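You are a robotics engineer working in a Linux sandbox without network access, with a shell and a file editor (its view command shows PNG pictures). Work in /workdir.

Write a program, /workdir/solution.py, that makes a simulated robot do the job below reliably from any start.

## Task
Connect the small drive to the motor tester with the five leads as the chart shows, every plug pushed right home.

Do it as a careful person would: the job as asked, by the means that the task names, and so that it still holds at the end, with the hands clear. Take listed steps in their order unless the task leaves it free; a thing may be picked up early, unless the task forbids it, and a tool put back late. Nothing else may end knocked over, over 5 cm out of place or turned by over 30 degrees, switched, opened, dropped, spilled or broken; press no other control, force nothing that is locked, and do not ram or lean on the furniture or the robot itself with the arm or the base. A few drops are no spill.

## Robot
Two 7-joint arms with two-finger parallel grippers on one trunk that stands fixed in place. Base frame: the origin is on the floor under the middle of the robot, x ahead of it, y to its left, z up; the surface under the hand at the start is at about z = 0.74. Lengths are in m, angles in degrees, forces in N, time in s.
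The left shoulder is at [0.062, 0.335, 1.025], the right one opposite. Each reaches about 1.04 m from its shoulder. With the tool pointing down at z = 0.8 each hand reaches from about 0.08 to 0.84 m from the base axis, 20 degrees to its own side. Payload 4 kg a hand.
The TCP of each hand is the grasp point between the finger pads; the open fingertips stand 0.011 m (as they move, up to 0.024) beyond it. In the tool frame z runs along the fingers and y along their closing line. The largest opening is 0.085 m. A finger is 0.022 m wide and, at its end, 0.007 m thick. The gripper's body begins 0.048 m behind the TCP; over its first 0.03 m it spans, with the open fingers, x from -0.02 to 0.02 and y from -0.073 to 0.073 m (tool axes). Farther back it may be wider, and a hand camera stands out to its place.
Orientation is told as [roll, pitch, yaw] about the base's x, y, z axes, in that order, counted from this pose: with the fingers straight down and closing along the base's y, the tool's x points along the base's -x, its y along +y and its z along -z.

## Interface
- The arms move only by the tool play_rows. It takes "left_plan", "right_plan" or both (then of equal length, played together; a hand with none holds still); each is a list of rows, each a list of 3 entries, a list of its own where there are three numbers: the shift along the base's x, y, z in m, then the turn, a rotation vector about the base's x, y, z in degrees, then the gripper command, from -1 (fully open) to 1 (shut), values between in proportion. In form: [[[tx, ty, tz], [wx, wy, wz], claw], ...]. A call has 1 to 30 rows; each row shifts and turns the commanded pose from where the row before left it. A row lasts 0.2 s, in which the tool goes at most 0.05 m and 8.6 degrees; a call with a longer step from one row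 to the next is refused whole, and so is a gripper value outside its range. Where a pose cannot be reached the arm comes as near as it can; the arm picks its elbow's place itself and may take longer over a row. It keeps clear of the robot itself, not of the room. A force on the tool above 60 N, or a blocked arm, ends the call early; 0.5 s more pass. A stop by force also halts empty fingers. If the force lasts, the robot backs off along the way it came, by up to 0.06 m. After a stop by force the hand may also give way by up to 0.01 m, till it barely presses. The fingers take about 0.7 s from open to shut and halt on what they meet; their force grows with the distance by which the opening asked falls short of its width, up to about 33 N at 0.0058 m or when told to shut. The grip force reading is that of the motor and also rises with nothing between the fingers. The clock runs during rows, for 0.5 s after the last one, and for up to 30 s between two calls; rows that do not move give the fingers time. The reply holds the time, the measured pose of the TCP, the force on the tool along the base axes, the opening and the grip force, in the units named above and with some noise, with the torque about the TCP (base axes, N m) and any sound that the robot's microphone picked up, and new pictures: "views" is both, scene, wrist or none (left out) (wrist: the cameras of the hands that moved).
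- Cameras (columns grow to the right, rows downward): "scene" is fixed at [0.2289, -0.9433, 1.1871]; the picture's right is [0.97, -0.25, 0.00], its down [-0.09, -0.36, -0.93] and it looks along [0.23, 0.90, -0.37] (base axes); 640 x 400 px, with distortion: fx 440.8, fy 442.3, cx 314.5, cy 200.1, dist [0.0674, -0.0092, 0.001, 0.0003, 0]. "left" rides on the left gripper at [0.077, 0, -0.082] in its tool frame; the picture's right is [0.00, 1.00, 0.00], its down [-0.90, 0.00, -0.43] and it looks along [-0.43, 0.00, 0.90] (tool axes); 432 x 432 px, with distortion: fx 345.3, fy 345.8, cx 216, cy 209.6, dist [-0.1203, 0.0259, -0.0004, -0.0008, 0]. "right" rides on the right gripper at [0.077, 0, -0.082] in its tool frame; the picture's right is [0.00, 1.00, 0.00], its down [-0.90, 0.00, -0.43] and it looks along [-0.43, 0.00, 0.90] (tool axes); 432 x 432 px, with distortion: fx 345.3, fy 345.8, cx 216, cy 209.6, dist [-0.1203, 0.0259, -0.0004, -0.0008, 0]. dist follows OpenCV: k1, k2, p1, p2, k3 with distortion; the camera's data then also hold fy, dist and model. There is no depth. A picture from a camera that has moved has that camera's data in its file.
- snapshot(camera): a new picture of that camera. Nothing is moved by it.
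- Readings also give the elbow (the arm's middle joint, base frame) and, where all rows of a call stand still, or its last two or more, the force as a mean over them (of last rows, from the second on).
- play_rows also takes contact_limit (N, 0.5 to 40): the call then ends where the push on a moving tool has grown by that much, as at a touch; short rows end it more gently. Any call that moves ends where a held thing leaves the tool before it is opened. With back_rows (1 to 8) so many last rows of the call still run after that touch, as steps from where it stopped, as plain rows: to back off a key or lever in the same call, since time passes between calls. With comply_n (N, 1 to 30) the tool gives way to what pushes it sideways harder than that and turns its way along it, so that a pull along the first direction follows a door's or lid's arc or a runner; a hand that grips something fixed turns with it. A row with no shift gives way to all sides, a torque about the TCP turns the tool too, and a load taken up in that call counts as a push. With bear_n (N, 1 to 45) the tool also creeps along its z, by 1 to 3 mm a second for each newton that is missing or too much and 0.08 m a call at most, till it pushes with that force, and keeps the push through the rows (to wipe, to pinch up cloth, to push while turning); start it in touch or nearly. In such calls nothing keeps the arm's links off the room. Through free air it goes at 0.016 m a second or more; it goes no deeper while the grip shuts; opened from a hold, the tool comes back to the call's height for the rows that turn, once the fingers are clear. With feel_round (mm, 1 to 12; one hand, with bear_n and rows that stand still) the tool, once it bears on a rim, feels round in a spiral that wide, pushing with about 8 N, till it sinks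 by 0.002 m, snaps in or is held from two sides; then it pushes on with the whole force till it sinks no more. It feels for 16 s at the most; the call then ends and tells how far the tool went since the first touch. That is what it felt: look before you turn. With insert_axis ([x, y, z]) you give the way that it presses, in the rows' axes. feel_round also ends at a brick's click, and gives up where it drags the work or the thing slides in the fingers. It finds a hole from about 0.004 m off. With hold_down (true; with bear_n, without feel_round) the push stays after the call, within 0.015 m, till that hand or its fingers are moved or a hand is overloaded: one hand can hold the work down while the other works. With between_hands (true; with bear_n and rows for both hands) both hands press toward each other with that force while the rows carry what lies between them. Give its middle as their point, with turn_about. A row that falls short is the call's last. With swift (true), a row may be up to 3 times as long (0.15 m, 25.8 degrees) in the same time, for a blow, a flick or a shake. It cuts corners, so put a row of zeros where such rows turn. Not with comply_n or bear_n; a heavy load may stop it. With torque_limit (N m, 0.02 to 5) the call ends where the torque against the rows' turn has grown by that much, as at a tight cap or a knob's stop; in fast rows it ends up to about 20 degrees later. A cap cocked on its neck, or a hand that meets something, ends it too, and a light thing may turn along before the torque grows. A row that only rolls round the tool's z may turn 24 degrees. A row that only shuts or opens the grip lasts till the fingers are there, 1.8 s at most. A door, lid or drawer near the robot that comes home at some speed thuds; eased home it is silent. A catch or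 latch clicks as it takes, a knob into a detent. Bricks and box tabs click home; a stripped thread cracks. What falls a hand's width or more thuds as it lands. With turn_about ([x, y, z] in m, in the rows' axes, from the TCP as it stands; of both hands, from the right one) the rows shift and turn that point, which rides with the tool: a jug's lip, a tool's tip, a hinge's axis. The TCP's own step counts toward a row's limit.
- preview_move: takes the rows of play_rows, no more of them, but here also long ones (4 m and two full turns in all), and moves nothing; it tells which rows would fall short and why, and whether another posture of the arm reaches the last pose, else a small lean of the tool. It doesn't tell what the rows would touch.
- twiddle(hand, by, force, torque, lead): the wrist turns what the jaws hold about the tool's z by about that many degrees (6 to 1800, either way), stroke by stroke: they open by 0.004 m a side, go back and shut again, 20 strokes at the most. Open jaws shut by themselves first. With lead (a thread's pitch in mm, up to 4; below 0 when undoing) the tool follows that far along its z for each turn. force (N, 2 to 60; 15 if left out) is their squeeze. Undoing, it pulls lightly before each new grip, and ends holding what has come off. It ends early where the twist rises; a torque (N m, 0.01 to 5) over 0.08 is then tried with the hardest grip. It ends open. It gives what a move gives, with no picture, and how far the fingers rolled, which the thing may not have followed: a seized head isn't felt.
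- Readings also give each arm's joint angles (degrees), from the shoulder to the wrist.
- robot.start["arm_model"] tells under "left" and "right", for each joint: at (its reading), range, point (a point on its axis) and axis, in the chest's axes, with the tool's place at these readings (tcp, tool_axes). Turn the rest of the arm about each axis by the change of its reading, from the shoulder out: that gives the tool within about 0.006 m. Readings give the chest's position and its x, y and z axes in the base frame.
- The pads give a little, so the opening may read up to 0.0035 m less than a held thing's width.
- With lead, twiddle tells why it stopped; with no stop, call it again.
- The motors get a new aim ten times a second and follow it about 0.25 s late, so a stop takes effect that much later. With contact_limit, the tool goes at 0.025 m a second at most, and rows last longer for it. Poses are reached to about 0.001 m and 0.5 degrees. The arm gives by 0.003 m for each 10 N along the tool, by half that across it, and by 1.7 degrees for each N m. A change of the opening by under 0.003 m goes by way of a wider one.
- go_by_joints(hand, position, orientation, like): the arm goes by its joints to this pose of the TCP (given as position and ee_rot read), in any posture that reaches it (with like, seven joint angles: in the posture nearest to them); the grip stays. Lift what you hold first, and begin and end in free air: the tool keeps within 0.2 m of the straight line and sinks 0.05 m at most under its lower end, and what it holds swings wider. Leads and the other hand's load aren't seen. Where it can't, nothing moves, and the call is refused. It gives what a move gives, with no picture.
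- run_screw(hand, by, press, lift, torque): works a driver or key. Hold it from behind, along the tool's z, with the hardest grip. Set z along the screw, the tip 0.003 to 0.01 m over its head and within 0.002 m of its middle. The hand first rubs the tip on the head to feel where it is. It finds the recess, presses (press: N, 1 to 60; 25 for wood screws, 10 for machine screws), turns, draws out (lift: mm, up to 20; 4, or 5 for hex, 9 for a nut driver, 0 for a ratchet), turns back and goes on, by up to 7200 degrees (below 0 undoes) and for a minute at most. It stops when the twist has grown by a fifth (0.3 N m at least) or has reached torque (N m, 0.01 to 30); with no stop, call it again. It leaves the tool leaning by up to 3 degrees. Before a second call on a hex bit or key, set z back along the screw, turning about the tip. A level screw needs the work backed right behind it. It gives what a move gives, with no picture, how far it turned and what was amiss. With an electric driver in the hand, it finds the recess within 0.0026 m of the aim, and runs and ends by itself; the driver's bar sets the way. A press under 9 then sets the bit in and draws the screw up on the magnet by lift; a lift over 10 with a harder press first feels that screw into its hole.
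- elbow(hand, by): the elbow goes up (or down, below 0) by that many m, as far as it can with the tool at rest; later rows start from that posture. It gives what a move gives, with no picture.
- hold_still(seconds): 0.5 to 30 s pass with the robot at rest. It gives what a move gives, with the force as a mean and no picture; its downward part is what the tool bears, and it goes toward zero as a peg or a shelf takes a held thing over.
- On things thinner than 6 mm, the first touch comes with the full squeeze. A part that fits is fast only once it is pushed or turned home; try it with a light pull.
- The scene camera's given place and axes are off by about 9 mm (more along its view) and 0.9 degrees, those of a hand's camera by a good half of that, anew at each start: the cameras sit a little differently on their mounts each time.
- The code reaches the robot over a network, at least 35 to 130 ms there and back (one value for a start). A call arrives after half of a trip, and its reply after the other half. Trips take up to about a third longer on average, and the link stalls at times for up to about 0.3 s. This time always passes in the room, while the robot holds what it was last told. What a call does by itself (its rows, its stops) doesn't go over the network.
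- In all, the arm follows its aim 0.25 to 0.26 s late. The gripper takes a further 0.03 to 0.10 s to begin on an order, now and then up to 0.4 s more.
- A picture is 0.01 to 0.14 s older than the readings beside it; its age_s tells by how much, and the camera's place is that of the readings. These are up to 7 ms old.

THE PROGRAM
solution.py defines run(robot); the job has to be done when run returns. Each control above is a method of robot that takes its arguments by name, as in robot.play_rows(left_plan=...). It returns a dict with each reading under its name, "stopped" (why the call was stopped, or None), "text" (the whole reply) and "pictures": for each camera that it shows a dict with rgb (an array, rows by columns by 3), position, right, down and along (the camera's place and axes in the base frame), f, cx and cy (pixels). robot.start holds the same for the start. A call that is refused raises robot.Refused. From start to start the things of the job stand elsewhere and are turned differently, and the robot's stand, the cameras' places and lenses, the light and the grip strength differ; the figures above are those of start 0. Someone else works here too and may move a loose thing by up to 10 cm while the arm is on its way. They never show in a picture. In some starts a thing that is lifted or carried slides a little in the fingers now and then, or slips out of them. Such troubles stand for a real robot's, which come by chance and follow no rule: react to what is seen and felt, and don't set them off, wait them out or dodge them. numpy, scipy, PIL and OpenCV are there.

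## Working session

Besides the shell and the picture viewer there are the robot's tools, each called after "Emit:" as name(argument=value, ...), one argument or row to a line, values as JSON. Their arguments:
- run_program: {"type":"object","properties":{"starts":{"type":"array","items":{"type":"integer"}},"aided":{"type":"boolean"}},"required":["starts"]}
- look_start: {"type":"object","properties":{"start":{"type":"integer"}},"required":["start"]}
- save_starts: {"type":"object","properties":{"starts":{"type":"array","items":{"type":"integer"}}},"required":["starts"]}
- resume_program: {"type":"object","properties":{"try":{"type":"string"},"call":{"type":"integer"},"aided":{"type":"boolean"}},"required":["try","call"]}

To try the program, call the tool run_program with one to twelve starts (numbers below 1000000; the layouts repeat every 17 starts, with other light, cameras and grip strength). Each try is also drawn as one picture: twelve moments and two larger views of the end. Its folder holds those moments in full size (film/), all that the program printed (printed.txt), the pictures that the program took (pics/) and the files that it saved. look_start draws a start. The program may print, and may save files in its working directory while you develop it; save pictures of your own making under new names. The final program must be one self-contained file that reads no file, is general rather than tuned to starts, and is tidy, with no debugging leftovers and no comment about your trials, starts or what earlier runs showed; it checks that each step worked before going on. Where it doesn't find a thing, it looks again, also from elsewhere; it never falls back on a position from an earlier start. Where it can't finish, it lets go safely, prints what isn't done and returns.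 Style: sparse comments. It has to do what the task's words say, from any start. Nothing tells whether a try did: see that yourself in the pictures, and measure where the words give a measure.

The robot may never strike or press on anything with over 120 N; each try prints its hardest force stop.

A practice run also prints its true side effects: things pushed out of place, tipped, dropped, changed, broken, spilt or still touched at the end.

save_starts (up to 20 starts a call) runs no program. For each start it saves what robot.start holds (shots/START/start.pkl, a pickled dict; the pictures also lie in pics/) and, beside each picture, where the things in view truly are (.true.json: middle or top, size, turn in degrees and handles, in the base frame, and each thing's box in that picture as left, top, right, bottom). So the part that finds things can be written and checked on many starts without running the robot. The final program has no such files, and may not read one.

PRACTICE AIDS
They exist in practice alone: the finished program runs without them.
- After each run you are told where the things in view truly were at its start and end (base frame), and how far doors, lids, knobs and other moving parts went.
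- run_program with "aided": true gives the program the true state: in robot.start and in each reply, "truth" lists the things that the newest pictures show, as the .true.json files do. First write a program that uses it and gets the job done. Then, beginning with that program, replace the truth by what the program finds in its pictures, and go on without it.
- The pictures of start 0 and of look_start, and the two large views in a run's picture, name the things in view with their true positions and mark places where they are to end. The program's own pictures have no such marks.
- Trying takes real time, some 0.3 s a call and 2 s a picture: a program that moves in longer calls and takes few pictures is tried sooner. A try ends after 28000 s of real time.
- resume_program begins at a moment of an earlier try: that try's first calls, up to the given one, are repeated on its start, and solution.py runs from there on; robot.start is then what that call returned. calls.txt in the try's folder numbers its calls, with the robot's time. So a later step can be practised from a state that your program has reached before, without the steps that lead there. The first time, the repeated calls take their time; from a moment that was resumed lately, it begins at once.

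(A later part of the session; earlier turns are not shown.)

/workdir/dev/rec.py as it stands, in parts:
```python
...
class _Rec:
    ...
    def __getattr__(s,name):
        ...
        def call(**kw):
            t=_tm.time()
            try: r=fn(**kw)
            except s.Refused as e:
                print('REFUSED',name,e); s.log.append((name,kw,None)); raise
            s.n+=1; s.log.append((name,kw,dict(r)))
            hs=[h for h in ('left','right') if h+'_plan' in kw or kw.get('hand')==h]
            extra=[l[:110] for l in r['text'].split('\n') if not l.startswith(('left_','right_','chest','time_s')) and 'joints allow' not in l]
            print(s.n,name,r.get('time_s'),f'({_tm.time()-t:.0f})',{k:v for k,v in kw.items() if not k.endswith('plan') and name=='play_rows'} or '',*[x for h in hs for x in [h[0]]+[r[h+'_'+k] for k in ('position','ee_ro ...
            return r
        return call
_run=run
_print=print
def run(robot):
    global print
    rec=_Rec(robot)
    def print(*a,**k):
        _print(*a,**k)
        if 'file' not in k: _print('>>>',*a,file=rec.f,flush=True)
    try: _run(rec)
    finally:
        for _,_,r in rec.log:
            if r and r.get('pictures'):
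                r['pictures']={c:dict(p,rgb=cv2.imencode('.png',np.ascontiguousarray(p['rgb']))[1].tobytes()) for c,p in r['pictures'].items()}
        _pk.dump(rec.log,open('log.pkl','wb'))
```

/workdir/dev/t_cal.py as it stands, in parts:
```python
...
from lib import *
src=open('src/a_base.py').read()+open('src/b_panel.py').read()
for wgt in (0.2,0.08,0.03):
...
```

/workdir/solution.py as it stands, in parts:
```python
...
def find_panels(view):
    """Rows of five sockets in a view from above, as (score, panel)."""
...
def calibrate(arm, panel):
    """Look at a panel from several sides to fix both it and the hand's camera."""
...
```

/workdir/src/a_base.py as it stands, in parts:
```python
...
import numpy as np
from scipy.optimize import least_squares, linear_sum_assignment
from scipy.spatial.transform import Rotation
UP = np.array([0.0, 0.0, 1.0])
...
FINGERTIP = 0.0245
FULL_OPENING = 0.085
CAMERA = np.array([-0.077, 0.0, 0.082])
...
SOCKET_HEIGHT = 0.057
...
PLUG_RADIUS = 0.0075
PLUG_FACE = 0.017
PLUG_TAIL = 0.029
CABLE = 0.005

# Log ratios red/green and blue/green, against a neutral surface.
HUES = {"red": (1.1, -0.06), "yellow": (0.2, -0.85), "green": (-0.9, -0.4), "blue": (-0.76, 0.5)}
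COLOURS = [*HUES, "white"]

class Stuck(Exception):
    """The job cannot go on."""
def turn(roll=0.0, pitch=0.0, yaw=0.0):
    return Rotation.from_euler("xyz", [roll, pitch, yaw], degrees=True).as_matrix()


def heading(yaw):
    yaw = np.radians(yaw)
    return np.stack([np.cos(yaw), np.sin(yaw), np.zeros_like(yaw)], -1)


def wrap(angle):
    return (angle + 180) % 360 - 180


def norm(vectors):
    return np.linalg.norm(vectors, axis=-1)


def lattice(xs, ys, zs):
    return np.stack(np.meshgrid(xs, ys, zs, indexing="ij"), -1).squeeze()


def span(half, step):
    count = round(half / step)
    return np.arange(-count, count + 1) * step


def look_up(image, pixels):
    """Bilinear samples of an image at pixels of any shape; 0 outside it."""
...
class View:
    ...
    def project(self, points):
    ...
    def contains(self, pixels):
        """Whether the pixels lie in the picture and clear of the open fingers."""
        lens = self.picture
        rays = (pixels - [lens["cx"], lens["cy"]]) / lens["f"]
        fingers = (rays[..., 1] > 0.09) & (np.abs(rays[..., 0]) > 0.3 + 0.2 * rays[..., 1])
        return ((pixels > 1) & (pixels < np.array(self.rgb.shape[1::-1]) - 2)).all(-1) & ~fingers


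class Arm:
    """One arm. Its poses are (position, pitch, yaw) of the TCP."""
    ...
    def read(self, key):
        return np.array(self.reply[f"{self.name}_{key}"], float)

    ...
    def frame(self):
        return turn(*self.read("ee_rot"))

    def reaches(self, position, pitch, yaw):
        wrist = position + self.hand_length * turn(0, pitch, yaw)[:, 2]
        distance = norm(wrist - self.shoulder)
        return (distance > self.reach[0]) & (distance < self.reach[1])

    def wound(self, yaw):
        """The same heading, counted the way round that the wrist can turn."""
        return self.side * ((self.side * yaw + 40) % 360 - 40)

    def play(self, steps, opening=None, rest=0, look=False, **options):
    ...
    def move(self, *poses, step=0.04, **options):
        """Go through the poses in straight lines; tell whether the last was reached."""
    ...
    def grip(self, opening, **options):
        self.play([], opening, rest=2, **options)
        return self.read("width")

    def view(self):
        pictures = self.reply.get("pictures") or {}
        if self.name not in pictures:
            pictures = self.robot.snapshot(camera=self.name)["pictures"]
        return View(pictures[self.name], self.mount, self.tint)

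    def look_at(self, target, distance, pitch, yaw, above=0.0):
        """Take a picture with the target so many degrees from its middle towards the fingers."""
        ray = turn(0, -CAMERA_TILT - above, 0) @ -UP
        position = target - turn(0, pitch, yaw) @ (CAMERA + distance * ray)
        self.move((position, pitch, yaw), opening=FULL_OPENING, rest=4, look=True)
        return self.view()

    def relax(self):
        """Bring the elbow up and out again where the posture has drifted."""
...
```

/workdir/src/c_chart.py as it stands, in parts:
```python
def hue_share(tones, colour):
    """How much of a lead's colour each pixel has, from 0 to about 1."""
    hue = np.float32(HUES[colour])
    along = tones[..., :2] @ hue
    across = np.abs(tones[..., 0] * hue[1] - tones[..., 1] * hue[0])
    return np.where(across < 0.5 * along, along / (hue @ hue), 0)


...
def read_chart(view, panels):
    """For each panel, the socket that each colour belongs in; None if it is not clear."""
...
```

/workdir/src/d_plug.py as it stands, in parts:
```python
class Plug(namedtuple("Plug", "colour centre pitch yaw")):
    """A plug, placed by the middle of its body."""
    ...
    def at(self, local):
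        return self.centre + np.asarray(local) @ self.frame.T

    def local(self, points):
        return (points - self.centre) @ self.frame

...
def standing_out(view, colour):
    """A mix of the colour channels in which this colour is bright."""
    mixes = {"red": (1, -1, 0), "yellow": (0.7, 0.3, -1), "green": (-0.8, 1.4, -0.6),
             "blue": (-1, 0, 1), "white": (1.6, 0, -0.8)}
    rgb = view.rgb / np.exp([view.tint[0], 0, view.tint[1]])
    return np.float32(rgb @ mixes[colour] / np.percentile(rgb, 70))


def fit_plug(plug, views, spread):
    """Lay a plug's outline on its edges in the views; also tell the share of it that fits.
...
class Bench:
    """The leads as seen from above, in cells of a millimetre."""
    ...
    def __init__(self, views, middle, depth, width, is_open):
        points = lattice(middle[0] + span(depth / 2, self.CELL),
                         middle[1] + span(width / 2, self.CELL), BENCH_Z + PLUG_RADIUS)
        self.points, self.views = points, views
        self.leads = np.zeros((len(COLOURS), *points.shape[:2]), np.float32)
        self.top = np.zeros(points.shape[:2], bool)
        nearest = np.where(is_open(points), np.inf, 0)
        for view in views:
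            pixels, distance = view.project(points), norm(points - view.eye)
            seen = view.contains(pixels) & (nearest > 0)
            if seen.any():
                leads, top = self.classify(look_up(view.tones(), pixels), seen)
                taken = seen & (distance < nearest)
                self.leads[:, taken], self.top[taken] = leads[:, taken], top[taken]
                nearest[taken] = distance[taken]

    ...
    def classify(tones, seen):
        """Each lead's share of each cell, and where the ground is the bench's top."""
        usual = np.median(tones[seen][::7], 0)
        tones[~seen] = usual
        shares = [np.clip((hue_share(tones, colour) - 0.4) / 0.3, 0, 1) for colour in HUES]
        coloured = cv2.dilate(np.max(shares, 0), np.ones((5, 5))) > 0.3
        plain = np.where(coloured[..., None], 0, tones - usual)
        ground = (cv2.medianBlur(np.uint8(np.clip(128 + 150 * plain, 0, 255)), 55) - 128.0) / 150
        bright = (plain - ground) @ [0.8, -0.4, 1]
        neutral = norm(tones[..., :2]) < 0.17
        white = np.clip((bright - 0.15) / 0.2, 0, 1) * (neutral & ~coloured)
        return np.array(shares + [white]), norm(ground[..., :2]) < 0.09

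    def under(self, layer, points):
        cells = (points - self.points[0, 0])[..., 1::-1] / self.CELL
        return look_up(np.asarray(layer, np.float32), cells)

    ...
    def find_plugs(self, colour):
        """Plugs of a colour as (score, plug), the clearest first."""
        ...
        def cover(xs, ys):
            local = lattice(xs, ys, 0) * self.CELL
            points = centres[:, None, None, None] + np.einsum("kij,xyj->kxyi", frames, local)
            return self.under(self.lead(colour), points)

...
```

```bash
cd /workdir && grep -A1 -E "^--- [0-9]+ (pre|push|in |relax|open|down|close)" runs/004_start0/printed.txt | grep -v "^--" | cut -c1-150; grep -A2 -E "touch" runs/006_start9/printed.txt | cut -c1-250 | head -4
```

```text
    left goal [0.5107 0.291  0.7655] [0.5105, 0.2915, 0.7652] [-0.1, 0.1, 84.9] [0.4, 0.7, -0.4] [-0.01, -0.02, 0.04] 0.0354 0.0 [4.8, 41.8, 0.3, 105.
    left goal [0.5107 0.291  0.7655] [0.5105, 0.2915, 0.7653] [-0.1, 0.1, 84.9] [0.4, -0.7, 0.5] [-0.01, -0.03, 0.02] 0.0152 32.8 [4.8, 41.8, 0.3, 105
    left goal [0.519 0.095 0.815] [0.5195, 0.095, 0.8148] [0.1, 0.0, 0.2] [-0.4, 0.2, -0.7] [-0.04, 0.06, 0.0] 0.0148 33.0 [15.2, 44.4, -19.8, 89.3, 1
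    left goal [0.524 0.095 0.815] [0.5244, 0.0948, 0.8146] [0.1, 0.0, 0.2] [-0.4, 0.3, 0.0] [-0.01, -0.01, 0.03] 0.0148 32.7 [15.0, 44.8, -19.9, 88.4,
    left goal [0.527 0.095 0.815] [0.5273, 0.0946, 0.8142] [0.1, 0.0, 0.2] [-1.1, 0.0, -1.7] [0.04, -0.01, 0.04] 0.0148 33.4 [15.0, 45.2, -19.9, 87.7,
    left goal [0.53  0.095 0.815] [0.53, 0.0951, 0.8142] [0.1, 0.2, 0.2] [-0.4, 0.2, -3.4] [0.02, 0.1, -0.02] 0.0148 32.8 [14.8, 45.5, -20.0, 87.0, 18
    left goal [0.533 0.095 0.815] [0.5313, 0.0951, 0.8142] [0.1, 0.3, 0.1] [-2.6, 0.3, -3.1] [-0.01, 0.11, 0.03] 0.0148 32.7 [14.7, 45.8, -20.1, 86.5,
    left goal [0.536 0.095 0.815] [0.5345, 0.095, 0.8141] [0.1, 0.3, 0.2] [-2.6, 0.5, -2.1] [-0.02, 0.17, -0.04] 0.0148 32.5 [14.6, 46.0, -20.1, 85.9,
    left goal [0.539 0.095 0.815] [0.5372, 0.0949, 0.814] [0.2, 0.3, 0.2] [-3.0, 0.7, -1.0] [0.0, 0.1, -0.02] 0.0148 33.2 [14.5, 46.3, -20.1, 85.3, 18
    left goal [0.542 0.095 0.815] [0.5385, 0.095, 0.8141] [0.3, 0.5, 0.2] [-7.0, 1.8, -1.3] [0.05, 0.15, 0.04] 0.0148 32.8 [14.5, 46.6, -20.1, 84.8, 1
    left goal [0.545 0.095 0.815] [0.5393, 0.0951, 0.8143] [0.3, 0.7, 0.1] [-10.5, 1.4, 0.1] [0.02, 0.17, 0.04] 0.0148 32.8 [14.4, 46.8, -20.2, 84.3, 
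    left goal [0.548 0.095 0.815] [0.5438, 0.0948, 0.8142] [0.3, 0.6, 0.2] [-8.4, 1.6, -0.4] [0.02, 0.17, 0.05] 0.0148 33.2 [14.4, 47.1, -20.2, 83.5, 
    left goal [0.551 0.095 0.815] [0.5439, 0.0948, 0.8143] [0.4, 0.8, 0.1] [-14.7, 2.6, 1.0] [0.02, 0.14, 0.07] 0.0148 33.1 [14.3, 47.3, -20.2, 83.2, 
    left goal [0.554 0.095 0.815] [0.544, 0.0948, 0.8144] [0.5, 1.0, 0.1] [-17.9, 4.5, 3.5] [0.06, 0.1, 0.07] 0.0148 33.2 [14.4, 47.4, -20.3, 82.9, 18
    left goal [0.557 0.095 0.815] [0.544, 0.0947, 0.8145] [0.5, 1.2, 0.0] [-22.3, 4.7, 4.1] [0.06, 0.12, 0.11] 0.0148 32.7 [14.4, 47.6, -20.3, 82.5, 1
    left goal [0.56  0.095 0.815] [0.5441, 0.0948, 0.8143] [0.5, 1.3, 0.0] [-28.3, 4.9, 4.7] [-0.17, -0.51, 0.09] 0.0148 32.6 [14.3, 47.7, -20.4, 82.4
    left goal [0.56  0.095 0.815] [0.5442, 0.0948, 0.8142] [0.4, 1.2, 0.0] [-27.8, 5.0, 5.3] [0.11, 0.25, 0.09] 0.0148 32.9 [14.3, 47.7, -20.4, 82.5, 
    left goal [0.557 0.095 0.815] [0.5442, 0.0948, 0.8142] [0.5, 1.2, 0.0] [-23.5, 3.9, 4.5] [0.07, 0.2, 0.08] 0.0148 32.7 [14.3, 47.6, -20.4, 82.6, 1
    left goal [0.557 0.095 0.815] [0.5442, 0.0948, 0.8143] [0.5, 1.1, 0.0] [-0.3, 0.3, 0.4] [-0.02, -0.01, -0.04] 0.0296 0.0 [14.3, 47.5, -20.5, 82.8,
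    left goal [0.3681 0.1035 0.7655] [0.3691, 0.1042, 0.7647] [0.2, 0.0, 98.9] [-0.9, 0.0, 0.8] [-0.02, 0.03, 0.02] 0.035 0.0 [37.4, 37.0, 2.1, 118.5,
    left goal [0.3681 0.1035 0.7655] [0.3691, 0.1042, 0.7649] [0.2, 0.0, 98.9] [-0.6, -0.2, 0.5] [0.01, -0.02, -0.02] 0.0174 32.9 [37.5, 37.0, 2.2, 11
    left goal [ 0.524 -0.04   0.815] [0.5246, -0.0386, 0.8147] [0.1, -0.3, 0.3] [-0.1, -0.1, 0.3] [0.0, 0.03, 0.02] 0.0174 32.9 [28.7, 52.7, -19.8, 70
    left goal [ 0.529 -0.04   0.815] [0.5298, -0.0388, 0.8148] [0.1, -0.3, 0.3] [0.3, 1.0, -0.7] [0.05, -0.02, 0.0] 0.0174 32.7 [28.6, 53.2, -19.8, 69
    left goal [ 0.532 -0.04   0.815] [0.5329, -0.0394, 0.8141] [0.0, 0.0, 0.0] [-1.7, -2.1, 0.0] [-0.01, 0.04, -0.07] 0.0169 33.0 [28.3, 53.7, -20.0, 
    left goal [ 0.535 -0.04   0.815] [0.534, -0.0396, 0.8143] [0.1, 0.1, 0.0] [-2.5, -1.6, -0.3] [0.0, 0.07, 0.0] 0.0169 33.5 [28.3, 54.0, -20.1, 68.1
    left goal [ 0.538 -0.04   0.815] [0.5369, -0.0397, 0.8141] [0.1, 0.1, 0.1] [-4.5, -0.5, 1.8] [0.0, 0.06, -0.03] 0.0169 33.2 [28.2, 54.2, -20.1, 67
    left goal [ 0.541 -0.04   0.815] [0.5379, -0.0395, 0.8142] [0.1, 0.2, 0.0] [-6.9, -0.3, 1.3] [-0.03, 0.06, -0.03] 0.0169 32.3 [28.2, 54.4, -20.1, 
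    left goal [ 0.544 -0.04   0.815] [0.5392, -0.0398, 0.8143] [0.2, 0.5, 0.1] [-10.7, 1.0, 2.3] [0.04, 0.12, 0.06] 0.0169 32.8 [28.2, 54.7, -20.2, 66
    left goal [ 0.547 -0.04   0.815] [0.5424, -0.0399, 0.8142] [0.2, 0.4, 0.0] [-8.3, 0.2, 1.1] [-0.02, 0.11, 0.03] 0.0169 33.2 [28.0, 55.0, -20.2, 65
    left goal [ 0.55  -0.04   0.815] [0.5437, -0.0399, 0.8143] [0.3, 0.6, -0.1] [-12.1, 0.7, 1.5] [0.05, 0.07, 0.04] 0.0169 32.8 [28.0, 55.3, -20.2, 6
    left goal [ 0.553 -0.04   0.815] [0.5438, -0.0399, 0.8143] [0.4, 0.8, -0.2] [-15.7, 1.1, 3.7] [0.03, 0.12, -0.01] 0.0169 32.6 [28.0, 55.5, -20.3, 
    left goal [ 0.556 -0.04   0.815] [0.5439, -0.04, 0.8144] [0.5, 1.1, -0.2] [-22.6, 4.3, 6.2] [0.1, 0.13, 0.07] 0.0169 32.7 [28.1, 55.8, -20.3, 64.0
    left goal [ 0.559 -0.04   0.815] [0.5441, -0.04, 0.814] [0.5, 1.1, -0.2] [-26.2, 4.3, 7.8] [0.09, 0.15, 0.08] 0.0169 32.1 [28.0, 55.8, -20.3, 64.0
    left goal [ 0.562 -0.04   0.815] [0.5443, -0.0402, 0.8135] [0.4, 0.8, -0.1] [-30.8, 6.4, 6.9] [0.13, 0.31, 0.08] 0.0169 32.8 [28.0, 55.7, -20.3, 6
    left goal [ 0.562 -0.04   0.815] [0.5443, -0.0401, 0.8133] [0.3, 0.7, 0.0] [-29.8, 6.0, 7.2] [0.17, 0.39, 0.06] 0.0169 33.0 [28.0, 55.6, -20.3, 64
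    left goal [ 0.559 -0.04   0.815] [0.5443, -0.0401, 0.8133] [0.3, 0.6, 0.0] [-23.9, 5.1, 2.7] [-0.01, 0.22, 0.05] 0.0169 32.7 [28.0, 55.5, -20.3, 6
    left goal [ 0.559 -0.04   0.815] [0.5444, -0.0399, 0.8135] [0.2, 0.6, 0.0] [0.9, 0.8, 0.6] [0.0, -0.01, 0.0] 0.0298 0.0 [27.9, 55.4, -20.4, 65.0, 
--- 3 touch t=16.1 real=2.5 stopped=stopped in row 7 (right hand): the force on the tool changed by as much as was asked; the commanded pose now lies on the row's line, as far along as the tool got
    right goal [ 0.5906 -0.392   0.7747] [0.5909, -0.3923, 0.7783] [-0.1, -8.0, 0.0] [0.4, 0.4, -0.2] [0.03, -0.03, 0.0] 0.0 29.6 [-38.5, 59.1, -56.1, 95.3, 63.1, 52.3, 138.9]
    TEXT ["right joints allow a turn about the tool's z of: [360.0, -40.0]", "stopped in row 7 (right hand): the force on the tool changed by as much as was asked; the commanded pose now lies on the row's line, as far along as the tool got"]
--
```

```bash
cd /workdir && python3 - <<'E'
s=open('src/a_base.py').read()
s=s.replace('''    def wound(self, yaw):
        """The same heading, counted the way round that the wrist can turn."""
        return self.side * ((self.side * yaw + 40) % 360 - 40)
''','''    def wound(self, yaw, position):
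        """The same heading, counted the way round that the wrist can turn there."""
        x, y, _ = position - self.shoulder
        middle = np.degrees(np.arctan2(y, x)) + self.side * 155
        return middle + wrap(yaw - middle)
''')
s=s.replace('''        pictures = self.reply.get("pictures") or {}
        if self.name not in pictures:
            pictures = self.robot.snapshot(camera=self.name)["pictures"]
''','''        pictures = self.reply.get("pictures") or {}
        if self.name not in pictures:
            pictures = self.robot.snapshot(camera=self.name)["pictures"]
        self.reply = {**self.reply, "pictures": {}}
''')
s=s.replace("from scipy.optimize import least_squares, linear_sum_assignment","from scipy.optimize import least_squares")
s=s.replace('''CABLE = 0.005
''','''CABLE = 0.005
LEAD_LENGTH = 0.5
GRIP_BACK = 0.004
TRAVEL_HEIGHT = 0.14
''')
open('src/a_base.py','w').write(s)

s=open('src/c_chart.py').read()
s=s.replace('''def hue_share(tones, colour):
    """How much of a lead's colour each pixel has, from 0 to about 1."""
    hue = np.float32(HUES[colour])
    along = tones[..., :2] @ hue
    across = np.abs(tones[..., 0] * hue[1] - tones[..., 1] * hue[0])
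''','''def hue_share(tones, colour, ground=0.0):
    """How far each pixel is on the way from the ground's colour (0) to a lead's (1)."""
    hue, ratios = np.float32(HUES[colour]) - ground, tones[..., :2] - ground
    along, across = ratios @ hue, np.abs(ratios @ np.float32([hue[1], -hue[0]]))
''')
open('src/c_chart.py','w').write(s)

s=open('src/d_plug.py').read()
s=s.replace("return np.float32(rgb @ mixes[colour] / np.percentile(rgb, 70))","return np.float32(np.maximum(rgb @ mixes[colour], 0) / np.percentile(rgb, 70))")
s=s.replace("BENCH_Z + PLUG_RADIUS)","middle[2])")
s=s.replace("self.points, self.views = points, views","self.points = points")
s=s.replace("        self.top = np.zeros(points.shape[:2], bool)\n","")
s=s.replace('''                leads, top = self.classify(look_up(view.tones(), pixels), seen)
                taken = seen & (distance < nearest)
                self.leads[:, taken], self.top[taken] = leads[:, taken], top[taken]
''','''                taken = seen & (distance < nearest)
                self.leads[:, taken] = self.classify(look_up(view.tones(), pixels), seen)[:, taken]
''')
a=s.index('''        """Each lead's share'''); b=s.index('    def under(')
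s=s[:a]+'''        """Each lead's share of each cell."""
        usual = np.median(tones[seen][::7], 0)
        tones[~seen] = usual
        shares = [hue_share(tones, colour, usual[:2]) / 0.3 - 1.2 for colour in HUES]
        coloured = cv2.dilate(np.max(shares, 0), np.ones((5, 5))) > 0.2
        light = np.where(coloured, 0, (tones - usual) @ [0.8, -0.4, 1])
        ground = (cv2.medianBlur(np.uint8(np.clip(128 + 100 * light, 0, 255)), 55) - 128.0) / 100
        neutral = norm(tones[..., :2]) < 0.17
        shares.append(((light - ground) / 0.2 - 0.75) * (neutral & ~coloured))
        return np.clip(shares, 0, 1)

'''+s[b:]
s=s.rstrip('\n')+'''

    def others(self, colour):
        return np.delete(self.leads, COLOURS.index(colour), 0).max(0)

    def crowding(self, plug):
        """The share of the fingers' places that cables take, and of the body that they cover."""
        length = span(0.012, self.CELL) - GRIP_BACK
        beside = plug.width / 2 + np.arange(0.001, 0.012, self.CELL)
        beside = plug.at(lattice(length, np.r_[beside, -beside], 0))
        others = self.others(plug.colour)
        own = self.under(self.lead(plug.colour), beside) * (np.abs(plug.local(beside)[..., 1]) > 0.013)
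        taken = np.maximum(self.under(others, beside), own) > 0.5
        covered = self.under(others, plug.at(lattice(span(0.016, self.CELL), span(0.005, self.CELL), 0)))
        return taken.mean(), np.mean(covered > 0.5)

    def trace(self, plug):
        """The course of the cable from a plug's tail on, a point each 5 mm."""
        lead = cv2.GaussianBlur(self.lead(plug.colour) + 0.25 * self.others(plug.colour), (0, 0), 1.5)
        path, yaw = [plug.at([-PLUG_TAIL, 0, 0])], plug.yaw + 180
        while len(path) < 60:
            bends = span(35, 5)
            ahead = path[-1] + heading(yaw + bends)[:, None] * np.arange(0.003, 0.022, 0.003)[:, None]
            share = self.under(lead, ahead).mean(1) - 0.001 * np.abs(bends)
            if share.max() < 0.08 and len(path) > 4:
                break
            yaw += bends[share.argmax()]
            path.append(path[-1] + 0.005 * heading(yaw))
        return np.array(path)


def front_edge(views, origin, yaw):
    """How far before the origin the bench ends: the one long straight edge there."""
    depths, best = np.arange(0.1, 0.5, 0.002), (0.15, 0.45)
    for slant in span(3, 0.5):
        points = origin + lattice(-depths, span(0.5, 0.01), 0) @ turn(yaw=yaw + slant).T
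        steps = np.full(points.shape[:2], np.nan)
        for view in views:
            pixels = view.project(points)
            tones = look_up(view.tones(), pixels)
            step = norm(np.roll(tones, 2, 0) - np.roll(tones, -2, 0))
            steps = np.fmax(steps, np.where(np.roll(view.contains(pixels), -2, 0), step, np.nan))
        for depth, row in zip(depths[2:-2], steps[2:-2]):
            if np.isfinite(row).sum() > 30:
                best = max(best, (np.nanpercentile(row, 30), depth))
    return best[1]


'''
open('src/d_plug.py','w').write(s)
E
cat > src/e_job.py <<'E'
def hand_outline(opening):
    """Points on the surface of the fingers, the gripper's body and its camera."""
    half = opening / 2
    levels = [-FINGERTIP, 0.0, 0.014, 0.027, 0.048, 0.07, 0.078, 0.12]
    widths = [half + 0.007, half + 0.014, half + 0.016, half + 0.033, 0.058, 0.069, 0.069, 0.06]
    depths = [0.011, 0.011, 0.014, 0.02, 0.02, 0.02, 0.038, 0.038]
    heights = np.arange(-FINGERTIP, 0.12, 0.008)
    sizes = np.transpose([np.interp(heights, levels, depths), np.interp(heights, levels, widths), heights])
    body = lattice([-1, 1], span(1, 0.5), 1).reshape(-1, 1, 3) * sizes
    camera = CAMERA + lattice(*[[-0.028, 0.028]] * 3)
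    return np.vstack([body.reshape(-1, 3), camera.reshape(-1, 3)])


def towed(plug, path, shift):
    """Where a plug comes to lie when the far end of this stretch of its cable is shifted."""
    chain = np.vstack([path[::-4], plug.centre])
    links = norm(np.diff(chain, axis=0))
    for _ in range(8):
        chain[0] += shift / 8
        for i, link in enumerate(links):
            offset = chain[i + 1] - chain[i]
            chain[i + 1] = chain[i] + offset * min(1, link / norm(offset))
    x, y, _ = chain[-1] - chain[-2]
    return plug._replace(centre=chain[-1], yaw=np.degrees(np.arctan2(y, x)))


class Job:
    """End 0 of a lead goes to the left box by the left arm, end 1 to the right by the right."""

    def __init__(self, robot):
        self.arms = [Arm(robot, "left"), Arm(robot, "right")]
        self.panels, self.wiring, self.edge = [], None, None
        self.seated, self.misses, self.drags = set(), Counter(), Counter()
        self.rng = np.random.default_rng(0)

    @property
    def origin(self):
        """The point of the bench midway between the two panels."""
        return (self.panels[0].centre + self.panels[1].centre) / 2 - SOCKET_HEIGHT * UP

    def above(self, point, height):
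        return np.append(point[:2], self.origin[2] + height)

    def socket(self, colour, end):
        return self.panels[end].sockets[self.wiring[end][colour]]

    def unseated(self):
        return [key for key in itertools.product(COLOURS, (0, 1)) if key not in self.seated]

    def is_open(self, points, margin=0.004):
        """Whether the points lie on the free part of the bench."""
        free = self.panels[0].local(points)[..., 0] > margin - self.edge
        for panel in self.panels:
            x, y, _ = np.moveaxis(panel.local(points), -1, 0)
            free &= (x < 0.003 - margin) | ((np.abs(y) > 0.155 + margin) & (x < 0.12))
        return free

    def clearance(self, position, pitch, yaw, opening, seated=None):
        """The gap between a hand and the boxes with the plugs that sit in them."""
        hand, gap = position + hand_outline(opening) @ turn(0, pitch, yaw).T, np.inf
        for end, panel in enumerate(self.panels):
            blocks = [([0, -0.127, -0.1], [0.3, 0.127, 0.047]), ([0, -0.147, -0.1], [0.3, 0.147, -0.043])]
            for colour in COLOURS:
                if (colour, end) in (self.seated if seated is None else seated):
                    socket = panel.local(self.socket(colour, end))
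                    blocks.append((socket - [0.052, 0.009, 0.008], socket + [0, 0.009, 0.008]))
            local, (low, high) = panel.local(hand)[:, None], np.swapaxes(blocks, 0, 1)
            gap = min(gap, norm(local - np.clip(local, low, high)).min())
        return gap

    def can_grasp(self, plug, end, seated=None, margin=0.004):
        position = self.above(plug.at([-GRIP_BACK, 0, 0]), FINGERTIP)
        inward = position - (margin - 0.004) * heading(0.0)
        return (self.arms[end].reaches(inward, 0, plug.yaw)
                and self.clearance(position, 0, plug.yaw, plug.width + 0.006, seated) > margin)

    def find_boxes(self):
        for arm in self.arms:
            arm.move((np.array([0.42, arm.side * 0.26, 1.1]), 0, arm.side * 10))
        found = []
        for x, y, pitch in [(0.6, 0.17, -12), (0.7, 0.3, -25), (0.5, 0.22, -15), (0.75, 0.16, -25)]:
            for arm in self.arms:
                arm.relax()
                found += find_panels(arm.look_at(np.array([x, arm.side * y, 0.8]), 0.45, pitch, 0))
            panels = [panel for _, panel in sorted(found, key=lambda item: -item[0])]
            apart = [panel for panel in panels if norm(panel.centre - panels[0].centre) > 0.24]
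            if apart:
                self.panels = sorted([panels[0], apart[0]], key=lambda panel: -panel.centre[1])
                return
        raise Stuck("the tester and the drive were not found")

    def study(self):
        """Measure both panels and read from the chart which lead goes where."""
        for attempt in range(3):
            for end, arm in enumerate(self.arms):
                self.rest(self.arms[1 - end])
                self.panels[end] = calibrate(arm, self.panels[end])
            for aside, distance, pitch in [(0, 0.48, -33), (0.05, 0.54, -40), (-0.07, 0.54, -40)]:
                target = self.origin + self.panels[1].frame @ [0.28, aside * (1 + attempt), 0.21]
                view = self.arms[1].look_at(target, distance, pitch, self.panels[1].yaw + 5, -6)
                self.wiring = read_chart(view, self.panels)
                if self.wiring:
                    return
        raise Stuck("the chart could not be read")

    def rest(self, arm, ahead=0.0, outward=0.0, down=0.0, look=False):
        """Bring a hand to its place high over its own half of the bench."""
        place = self.origin + [ahead - 0.19, arm.side * (0.24 + outward), 0.41 - down]
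        if norm(arm.position - place) > 0.01:
            arm.move((place, 3, arm.side * 3), opening=FULL_OPENING, step=0.049, rest=3 * look)
            arm.relax()

    def make_room(self, end, point):
        other = self.arms[1 - end]
        short = 0.3 - other.side * (other.position[1] - point[1])
        if short > 0.02:
            other.shift(np.array([0, other.side * short, 0]), 0.045)

    def survey(self, outlook):
        """Map the bench; give the loose plugs by (colour, end)."""
        ahead, outward, down = [(0, 0, 0), (0.1, 0.12, 0.08), (0.06, -0.08, 0.1), (-0.04, 0.1, 0.05)][outlook % 4]
        for arm in self.arms:
            self.rest(arm, ahead, outward, down, look=True)
        views = [arm.view() for arm in self.arms]
        if self.edge is None:
            self.edge = front_edge(views, self.origin, self.panels[0].yaw)
        bench = Bench(views, self.origin + [-0.15, 0, PLUG_RADIUS], 0.56, 1.3, self.is_open)
        loose = {}
        for colour in COLOURS:
            ends = [end for end in (0, 1) if (colour, end) not in self.seated]
            taken = [self.socket(colour, end) for end in (0, 1) if end not in ends]
            plugs = [plug for score, plug in (bench.find_plugs(colour) if ends else [])
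                     if score > max(1.05 - 0.08 * outlook, 0.7)
                     and all(norm((plug.centre - socket)[:2]) > 0.05 for socket in taken)]
            plugs = sorted(plugs[:len(ends)], key=lambda plug: -plug.centre[1])
            if len(plugs) == 1 and len(ends) == 2:
                ends = [int(plugs[0].centre[1] < self.origin[1])]
            loose.update({(colour, end): plug for end, plug in zip(ends, plugs)})
        return bench, loose

    def drag(self, bench, key, loose):
        """Pull a plug into the open, with the shut fingers pressed on its cable."""
        (colour, end), plug = key, loose[key]
        arm, others, path = self.arms[end], bench.others(colour), bench.trace(plug)
        neighbours = np.array([np.full(3, 9.0)] + [other.at([x, 0, 0]) for other in loose.values()
                                                   if other is not plug for x in span(0.024, 0.012)])
        busy = cv2.GaussianBlur(others, (0, 0), 12)
        every = set(itertools.product(COLOURS, (0, 1)))
        options = []
        for index in range(3, len(path), 2):
            point = path[index]
            press = self.press_pose(arm, point)
            if press is None or norm(neighbours - point).min() < 0.022 or len(options) > 700:
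                continue
            position, pitch, yaw = press
            sole = point + lattice(span(0.013, 0.001), span(0.009, 0.001), 0) @ turn(yaw=yaw).T
            base = 0.05 * index + 8 * bench.under(others, sole).mean()
            base += 2 * (bench.under(bench.lead(colour), sole).mean() < 0.08)
            base += 0.4 * self.drags[key] * self.rng.random()
            for way, length in itertools.product(span(180, 15)[1:], (0.04, 0.07, 0.1, 0.13, 0.16)):
                shift = length * heading(way)
                track = np.linspace(point, point + shift, 30)
                result = towed(plug, path[:index + 1], shift)
                slack = LEAD_LENGTH - 0.005 * index - norm(track[-1] - self.socket(colour, 1 - end))
                if (norm(result.centre - plug.centre) < 0.02 or (slack < 0 and (colour, 1 - end) in self.seated)
                        or not self.is_open(np.array([track[-1], result.centre]), 0.04).all()
                        or not arm.reaches(position + shift, pitch, yaw)
                        or any(self.clearance(position + part * shift, pitch, yaw, 0) < 0.003
                               for part in (0.15, 0.4, 0.7, 1))):
                    continue
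                cost = base + 4 * length + 8 * bench.under(busy, result.centre)
                cost += 100 * length * bench.under(busy, track).mean()
                cost += 2 * (norm(track[:, None] - neighbours).min() < 0.025)
                cost += 2 * (norm(neighbours - result.centre).min() < 0.04)
                cost += 5 * (not self.can_grasp(result, end, margin=0.02))
                cost += 1 * (not self.can_grasp(result, end, every, margin=0.015))
                options.append((cost + 0.2 * self.drags[key] * self.rng.random(), press, shift))
        self.drags[key] += 1
        self.misses[key] = 0
        if not options:
            return
        cost, (position, pitch, yaw), shift = min(options, key=lambda option: option[0])
        print("drag", key, plug.centre, "cost", cost, position, pitch, yaw, shift) #DBG
        self.make_room(end, position)
        over = position + turn(0, min(pitch, 0), yaw) @ [0, 0, TRAVEL_HEIGHT - FINGERTIP]
        if arm.move((over, pitch, yaw), opening=0.0):
            arm.move((position + 0.025 * UP, pitch, yaw), step=0.025)
            arm.move((position - 0.004 * UP, pitch, yaw), step=0.003, contact_limit=2.5)
            if arm.position[2] < position[2] + 0.008:
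                arm.shift(shift, 0.008, bear_n=4)
        self.rise(arm)

    def press_pose(self, arm, point):
        """A pose in which the shut fingertips rest on the cable at this point, if there is one."""
        for pitch, swing, back in [(0, 0, 0), (-8, 0, 0), (-10, 0, 0.004), (-10, 0, 0.008),
                                   (10, 0, 0), (16, 0, 0.003), (22, 0, 0.005), (0, 45, 0), (0, 90, 0)]:
            yaw = self.panels[0].yaw + arm.side * swing
            position = self.above(point, CABLE) + turn(0, pitch, yaw) @ [-back, 0, FINGERTIP]
            if arm.reaches(position, pitch, yaw) and self.clearance(position, pitch, yaw, 0) > 0.003:
                return position, pitch, yaw
        return None

    def rise(self, arm, **options):
        height = self.origin[2] + TRAVEL_HEIGHT - arm.position[2]
        if height > 0.005:
            arm.shift(height * UP, 0.025, **options)

    def inspect(self, arm, plug):
        """Look at a plug closely from both sides; None if it does not lie there."""
        yaw, views = arm.wound(plug.yaw, plug.centre), []
        for aside in (0.03, -0.03):
            spot = self.above(plug.at([0.005, aside, 0]), TRAVEL_HEIGHT)
            arm.move((spot, 0, yaw), opening=FULL_OPENING, rest=3, look=True)
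            views.append(arm.view())
        bench = Bench(views, self.above(plug.centre, PLUG_RADIUS), 0.2, 0.2, self.is_open)
        for score, found in bench.find_plugs(plug.colour):
            if score > 0.6 and norm(found.centre - plug.centre) < 0.03:
                fits = [fit_plug(found._replace(yaw=found.yaw + way), views, (0.004, 0.002, 0.003, 4, 3))
                        for way in (0, 180)]
                found, share = max(fits, key=lambda fit: fit[1] + 0.03 * (fit is fits[0]))
                print("inspect", score, [f[1] for f in fits], bench.crowding(found), CMP(found)) #DBG
                if share > 0.7:
                    return found, *bench.crowding(found)
        return None

    def pick(self, end, plug):
        """Take a plug by its body and lift it; give the pose it was taken in and its place in the hand."""
        arm = self.arms[end]
        self.make_room(end, plug.centre)
        seen = self.inspect(arm, plug)
        if seen is None:
            return None
        plug, crowded, covered = seen
        if covered > 0.05 or not self.can_grasp(plug, end, margin=0.002):
            self.misses[plug.colour, end] += 1
            return None
        hold = plug.at([-GRIP_BACK, 0, 0])
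        floor = self.panels[end].centre[2] - SOCKET_HEIGHT + (CABLE if crowded > 0.01 else 0.001)
        position = np.append(hold[:2], max(hold[2] - 0.007, floor) + FINGERTIP)
        yaw = arm.wound(plug.yaw, position)
        near = arm.move((self.above(position, TRAVEL_HEIGHT), 0, yaw), opening=plug.width + 0.006, rest=1)
        if near and arm.move((position + 0.03 * UP, 0, yaw), step=0.03):
            arm.move((position + 0.018 * UP, 0, yaw), contact_limit=3)
            arm.move((position, 0, yaw), step=0.004, contact_limit=3)
            if arm.position[2] - FINGERTIP < hold[2] - 0.0005 and abs(arm.grip(0.0) - plug.width) < 0.003:
                held = plug._replace(centre=(plug.centre - arm.position) @ arm.frame * [1, 0, 1], yaw=0.0)
                self.rise(arm)
                if abs(arm.read("width") - plug.width) < 0.003:
                    return (position, 0, yaw), held
            arm.grip(max(arm.read("width"), plug.width) + 0.006)
        self.rise(arm)
        return None

    def put_down(self, arm, pose):
        position, pitch, yaw = pose
        self.rise(arm)
        if arm.read("width") > 0.002:
            arm.move((self.above(position, TRAVEL_HEIGHT), pitch, yaw),
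                     (position + 0.04 * UP, pitch, yaw), step=0.025)
            arm.move(pose, contact_limit=3)
        arm.grip(0.026)
        self.rise(arm)

    def aim(self, key, held, gap):
        """The hand's pose that sets the held plug's tip so far before its socket."""
        panel, pitch = self.panels[key[1]], np.clip(-held.pitch, -25, 4)
        tip = turn(0, pitch, panel.yaw) @ held.at([PLUG_FACE + held.pin, 0, 0])
        return self.socket(*key) - gap * panel.frame[:, 0] - tip, pitch, panel.yaw

    def depth(self, end, held):
        arm = self.arms[end]
        tip = arm.position + arm.frame @ held.at([PLUG_FACE + held.pin, 0, 0])
        return self.panels[end].local(tip)[0]

    def check_hold(self, arm, held):
        """Where the plug sits in the fingers now; None if it is gone or badly held."""
        _, pitch, yaw = arm.read("ee_rot")
        expected = Plug(held.colour, arm.position + arm.frame @ held.centre, pitch + held.pitch, yaw)
        view = arm.view()
        seen, share = fit_plug(expected, [view], (0.004, 0.0004, 0.003, 5, 0.7))
        print("hold", share, "was", held.centre, held.pitch, CMP(expected), "now", CMP(seen)) #DBG
        held = Plug(held.colour, (seen.centre - arm.position) @ arm.frame, seen.pitch - pitch, 0.0)
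        return held if share > 0.6 and arm.read("width") > 0.012 else None

    def insert(self, key, held):
        """Carry the held plug to its socket and push it home; tell whether it is."""
        end = key[1]
        arm, axis = self.arms[end], self.panels[end].frame[:, 0]
        position, pitch, yaw = self.aim(key, held, 0.022)
        if not arm.move((self.above(position, TRAVEL_HEIGHT), pitch, yaw), (position, pitch, yaw), step=0.025):
            return False
        for attempt in range(3):
            arm.move(self.aim(key, held, 0.008), contact_limit=4, rest=3, look=True)
            held = self.check_hold(arm, held)
            if held is None:
                break
            arm.move(self.aim(key, held, 0.004), contact_limit=4)
            arm.move(self.aim(key, held, -0.008), step=0.003, contact_limit=6)
            print("depth", self.depth(end, held)) #DBG
            if self.depth(end, held) < 0.004:
                arm.play([], rest=2, bear_n=10, feel_round=4 + 2 * attempt, insert_axis=axis.tolist())
                print("depth", self.depth(end, held)) #DBG
            if self.depth(end, held) > 0.004 and self.push_home(end, held):
                return True
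            arm.shift(-axis * (self.depth(end, held) + 0.008), 0.005)
        arm.shift(-0.02 * axis, 0.01)
        return False

    def push_home(self, end, held):
        """Push till the plug goes no further, and let go if that is all the way."""
        arm, axis = self.arms[end], self.panels[end].frame[:, 0]
        for force in (20, 28):
            arm.shift(axis * (held.pin - self.depth(end, held) + 0.02), 0.003, contact_limit=force)
            short = held.pin - self.depth(end, held)
            print("short", short) #DBG
            if short < (0.0035 if "snap" in arm.reply["text"] else 0.0015):
                arm.grip(held.width + 0.009)
                arm.shift(0.02 * UP - 0.003 * axis, 0.01)
                self.rise(arm)
                return True
        return False

    def connect(self, key, plug):
        taken = self.pick(key[1], plug)
        if taken and self.insert(key, taken[1]):
            self.seated.add(key)
            return
        self.misses[key] += 1
        if taken:
            self.put_down(self.arms[key[1]], taken[0])

    def check_panel(self, end):
        """See that each plug of a panel is right home; tell whether all were."""
        arm, panel, good = self.arms[end], self.panels[end], True
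        views = [arm.look_at(panel.at([-0.02, aside, 0]), 0.25, 0, panel.yaw, -6) for aside in (0.02, -0.02)]
        for colour in COLOURS:
            home = Plug(colour, self.socket(colour, end) - PLUG_FACE * panel.frame[:, 0], 0.0, panel.yaw)
            plug, share = fit_plug(home, views, (0.005, 0.0005, 0.0005, 0.5, 0.5))
            print("check", colour, end, share, home.local(plug.centre), CMP(plug)) #DBG
            if share < 0.6:
                self.seated.discard((colour, end))
            elif home.local(plug.centre)[0] < -0.002:
                self.push_again(end, plug)
            else:
                continue
            good = False
        self.rest(arm)
        return good

    def push_again(self, end, plug):
        arm, held = self.arms[end], Plug(plug.colour, np.array([GRIP_BACK, 0, -0.018]), 0.0, 0.0)
        position = plug.at(-held.centre)
        arm.move((self.above(position, TRAVEL_HEIGHT), 0, plug.yaw), opening=plug.width + 0.009, rest=2)
        if arm.move((position, 0, plug.yaw), contact_limit=4) and arm.grip(0.0) > 0.012:
            self.push_home(end, held)
        arm.grip(plug.width + 0.009)
        self.rise(arm)

    def next_step(self, bench, loose):
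        """Free a plug that no hand gets at, or else connect the one that is least in the way."""
        def hemmed_in(key):
            plug = loose[key]
            near = [plug.local(other.at([x, 0, 0])) for other in loose.values() if other is not plug
                    for x in span(0.016, 0.004)]
            return any(abs(x + GRIP_BACK) < 0.014 and abs(y) < 0.028 for x, y, _ in near)

        def cost(key):
            (colour, end), (crowded, covered) = key, bench.crowding(loose[key])
            barred = sum(not self.can_grasp(plug, other[1], self.seated | {key})
                         for other, plug in loose.items() if other != key)
            return (3 * barred + 20 * hemmed_in(key) + 10 * (covered > 0.05) + (crowded > 0.01)
                    + self.drags[key] ** 2 / 10 - 1.5 * ((colour, 1 - end) in self.seated)
                    + 5 * norm((loose[key].centre - self.socket(*key)) * [1, 0.3, 0]))

        walled = [key for key, plug in loose.items() if not self.can_grasp(plug, key[1])]
        ready = [key for key in loose if key not in walled]
        urgent = [key for key in walled if self.drags[key] < 3 or not ready]
        if urgent:
            key = min(urgent, key=lambda k: loose[k].centre[0] + 0.03 * self.drags[k])
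            self.drag(bench, key, loose)
            return
        key = min(ready, key=cost)
        print("next", key, loose[key].centre, loose[key].yaw, cost(key)) #DBG
        if self.misses[key] >= 2 or (hemmed_in(key) and self.drags[key] % 3 < 2):
            self.drag(bench, key, loose)
        else:
            self.connect(key, loose[key])

    def work(self):
        self.find_boxes()
        self.study()
        outlook = 0
        for _ in range(70):
            if not self.unseated():
                if all([self.check_panel(end) for end in (0, 1)]):
                    return
                continue
            bench, loose = self.survey(outlook)
            SURVEY(self, bench, loose) #DBG
            if loose:
                outlook = 0
                self.next_step(bench, loose)
            elif outlook < 8:
                outlook += 1
            else:
                raise Stuck("a plug was not found")
        raise Stuck("too many attempts failed")

    def withdraw(self):
        """Set down what a hand still holds, and bring both clear."""
        for arm in self.arms:
            if self.panels:
                if arm.opening == 0 and arm.read("width") > 0.002:
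                    spot = self.origin + [-0.15, arm.side * 0.2, FINGERTIP + 0.002]
                    self.put_down(arm, (spot, 0, arm.yaw))
                self.rise(arm)
                self.rest(arm)


def run(robot):
    job = Job(robot)
    try:
        job.work()
        print("All five leads are connected as the chart shows, and every plug is home.")
    except (Stuck, robot.Refused) as trouble:
        left = [f"{colour} at the {('tester', 'drive')[end]}" for colour, end in job.unseated()]
        print(f"Not finished: {trouble}. Not plugged in: {', '.join(left) or 'none, but unchecked'}.")
        job.withdraw()
E
python3 - <<'E'
s=open('/workdir/src/e_job.py').read()
s=s.replace('''        arm, panel, good = self.arms[end], self.panels[end], True
''','''        arm, panel, good = self.arms[end], self.panels[end], True
        self.rest(self.arms[1 - end])
''')
open('/workdir/src/e_job.py','w').write(s)
s=open('/workdir/dev/rec.py').read()
s=s.replace("s.n+=1; s.log.append((name,kw,dict(r)))","s.n+=1; s.log.append((name,kw,dict(r)))\n            if r.get('pictures'): _T[:]=(_T+[r.get('truth') or []])[-2:]")
s=s.replace("_run=run\n",'''_run=run
_T=[]; _N=[0]
np.set_printoptions(precision=4,suppress=True,linewidth=200,legacy='1.25')
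def CMP(plug):
    T=[t for L in _T[::-1] for t in L if t['name']==plug.colour+' plug']
    if not T: return ''
    c=plug.at([0.0005 if plug.colour=='white' else 0.003,0,0])
    t=min(T,key=lambda t:norm(np.array(t['centre'])-c)-0.03*(t in _T[-1]))
    return f"[err {((c-t['centre'])@plug.frame*1000).round(1)} dyaw {(plug.yaw-t['yaw'])%180-90:.1f} pitch {plug.pitch:.1f} tilt {t.get('tilt')}]"
def SURVEY(job,b,loose):
    _N[0]+=1
    im=np.ascontiguousarray(np.clip(np.einsum('kxy,kc->xyc',b.leads,[[0,0,255],[0,220,255],[0,200,0],[255,90,40],[255,255,255]])+job.is_open(b.points)[...,None]*40,0,255).astype(np.uint8))
    px=lambda p:tuple(int(v) for v in (p-b.points[0,0])[1::-1]*1000)
    for p in loose.values(): cv2.arrowedLine(im,px(p.centre),px(p.at([0.05,0,0])),(255,0,255),2)
    cv2.imwrite(f'map{_N[0]:02d}.png',im[::-1,::-1])
    T=[t for L in _T for t in L]
    bad=[(k,p.centre) for k,p in loose.items() if T and not any(t['name']==p.colour+' plug' and norm(p.centre-t['centre'])<0.012 for t in T)]
    print('SURVEY',_N[0],'edge',round(job.edge,3),'missing',[k for k in job.unseated() if k not in loose],'BAD' if bad else '',bad or '')
''')
open('/workdir/dev/rec.py','w').write(s)
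E
cat > dev/build.sh <<'E'
cd /workdir
if [ "$1" = final ]; then cat src/*.py | grep -v '#DBG' > solution.py; else cat src/*.py $1 dev/rec.py > solution.py; fi
python3 -m py_compile solution.py && wc -l solution.py
E
sh dev/build.sh; grep -n "def look_at" -A8 src/a_base.py | head -3
```

```text
1104 solution.py
207:    def look_at(self, target, distance, pitch, yaw, above=0.0):
208-        """Take a picture with the target so many degrees from its middle towards the fingers."""
209-        ray = turn(0, -CAMERA_TILT - above, 0) @ -UP
```

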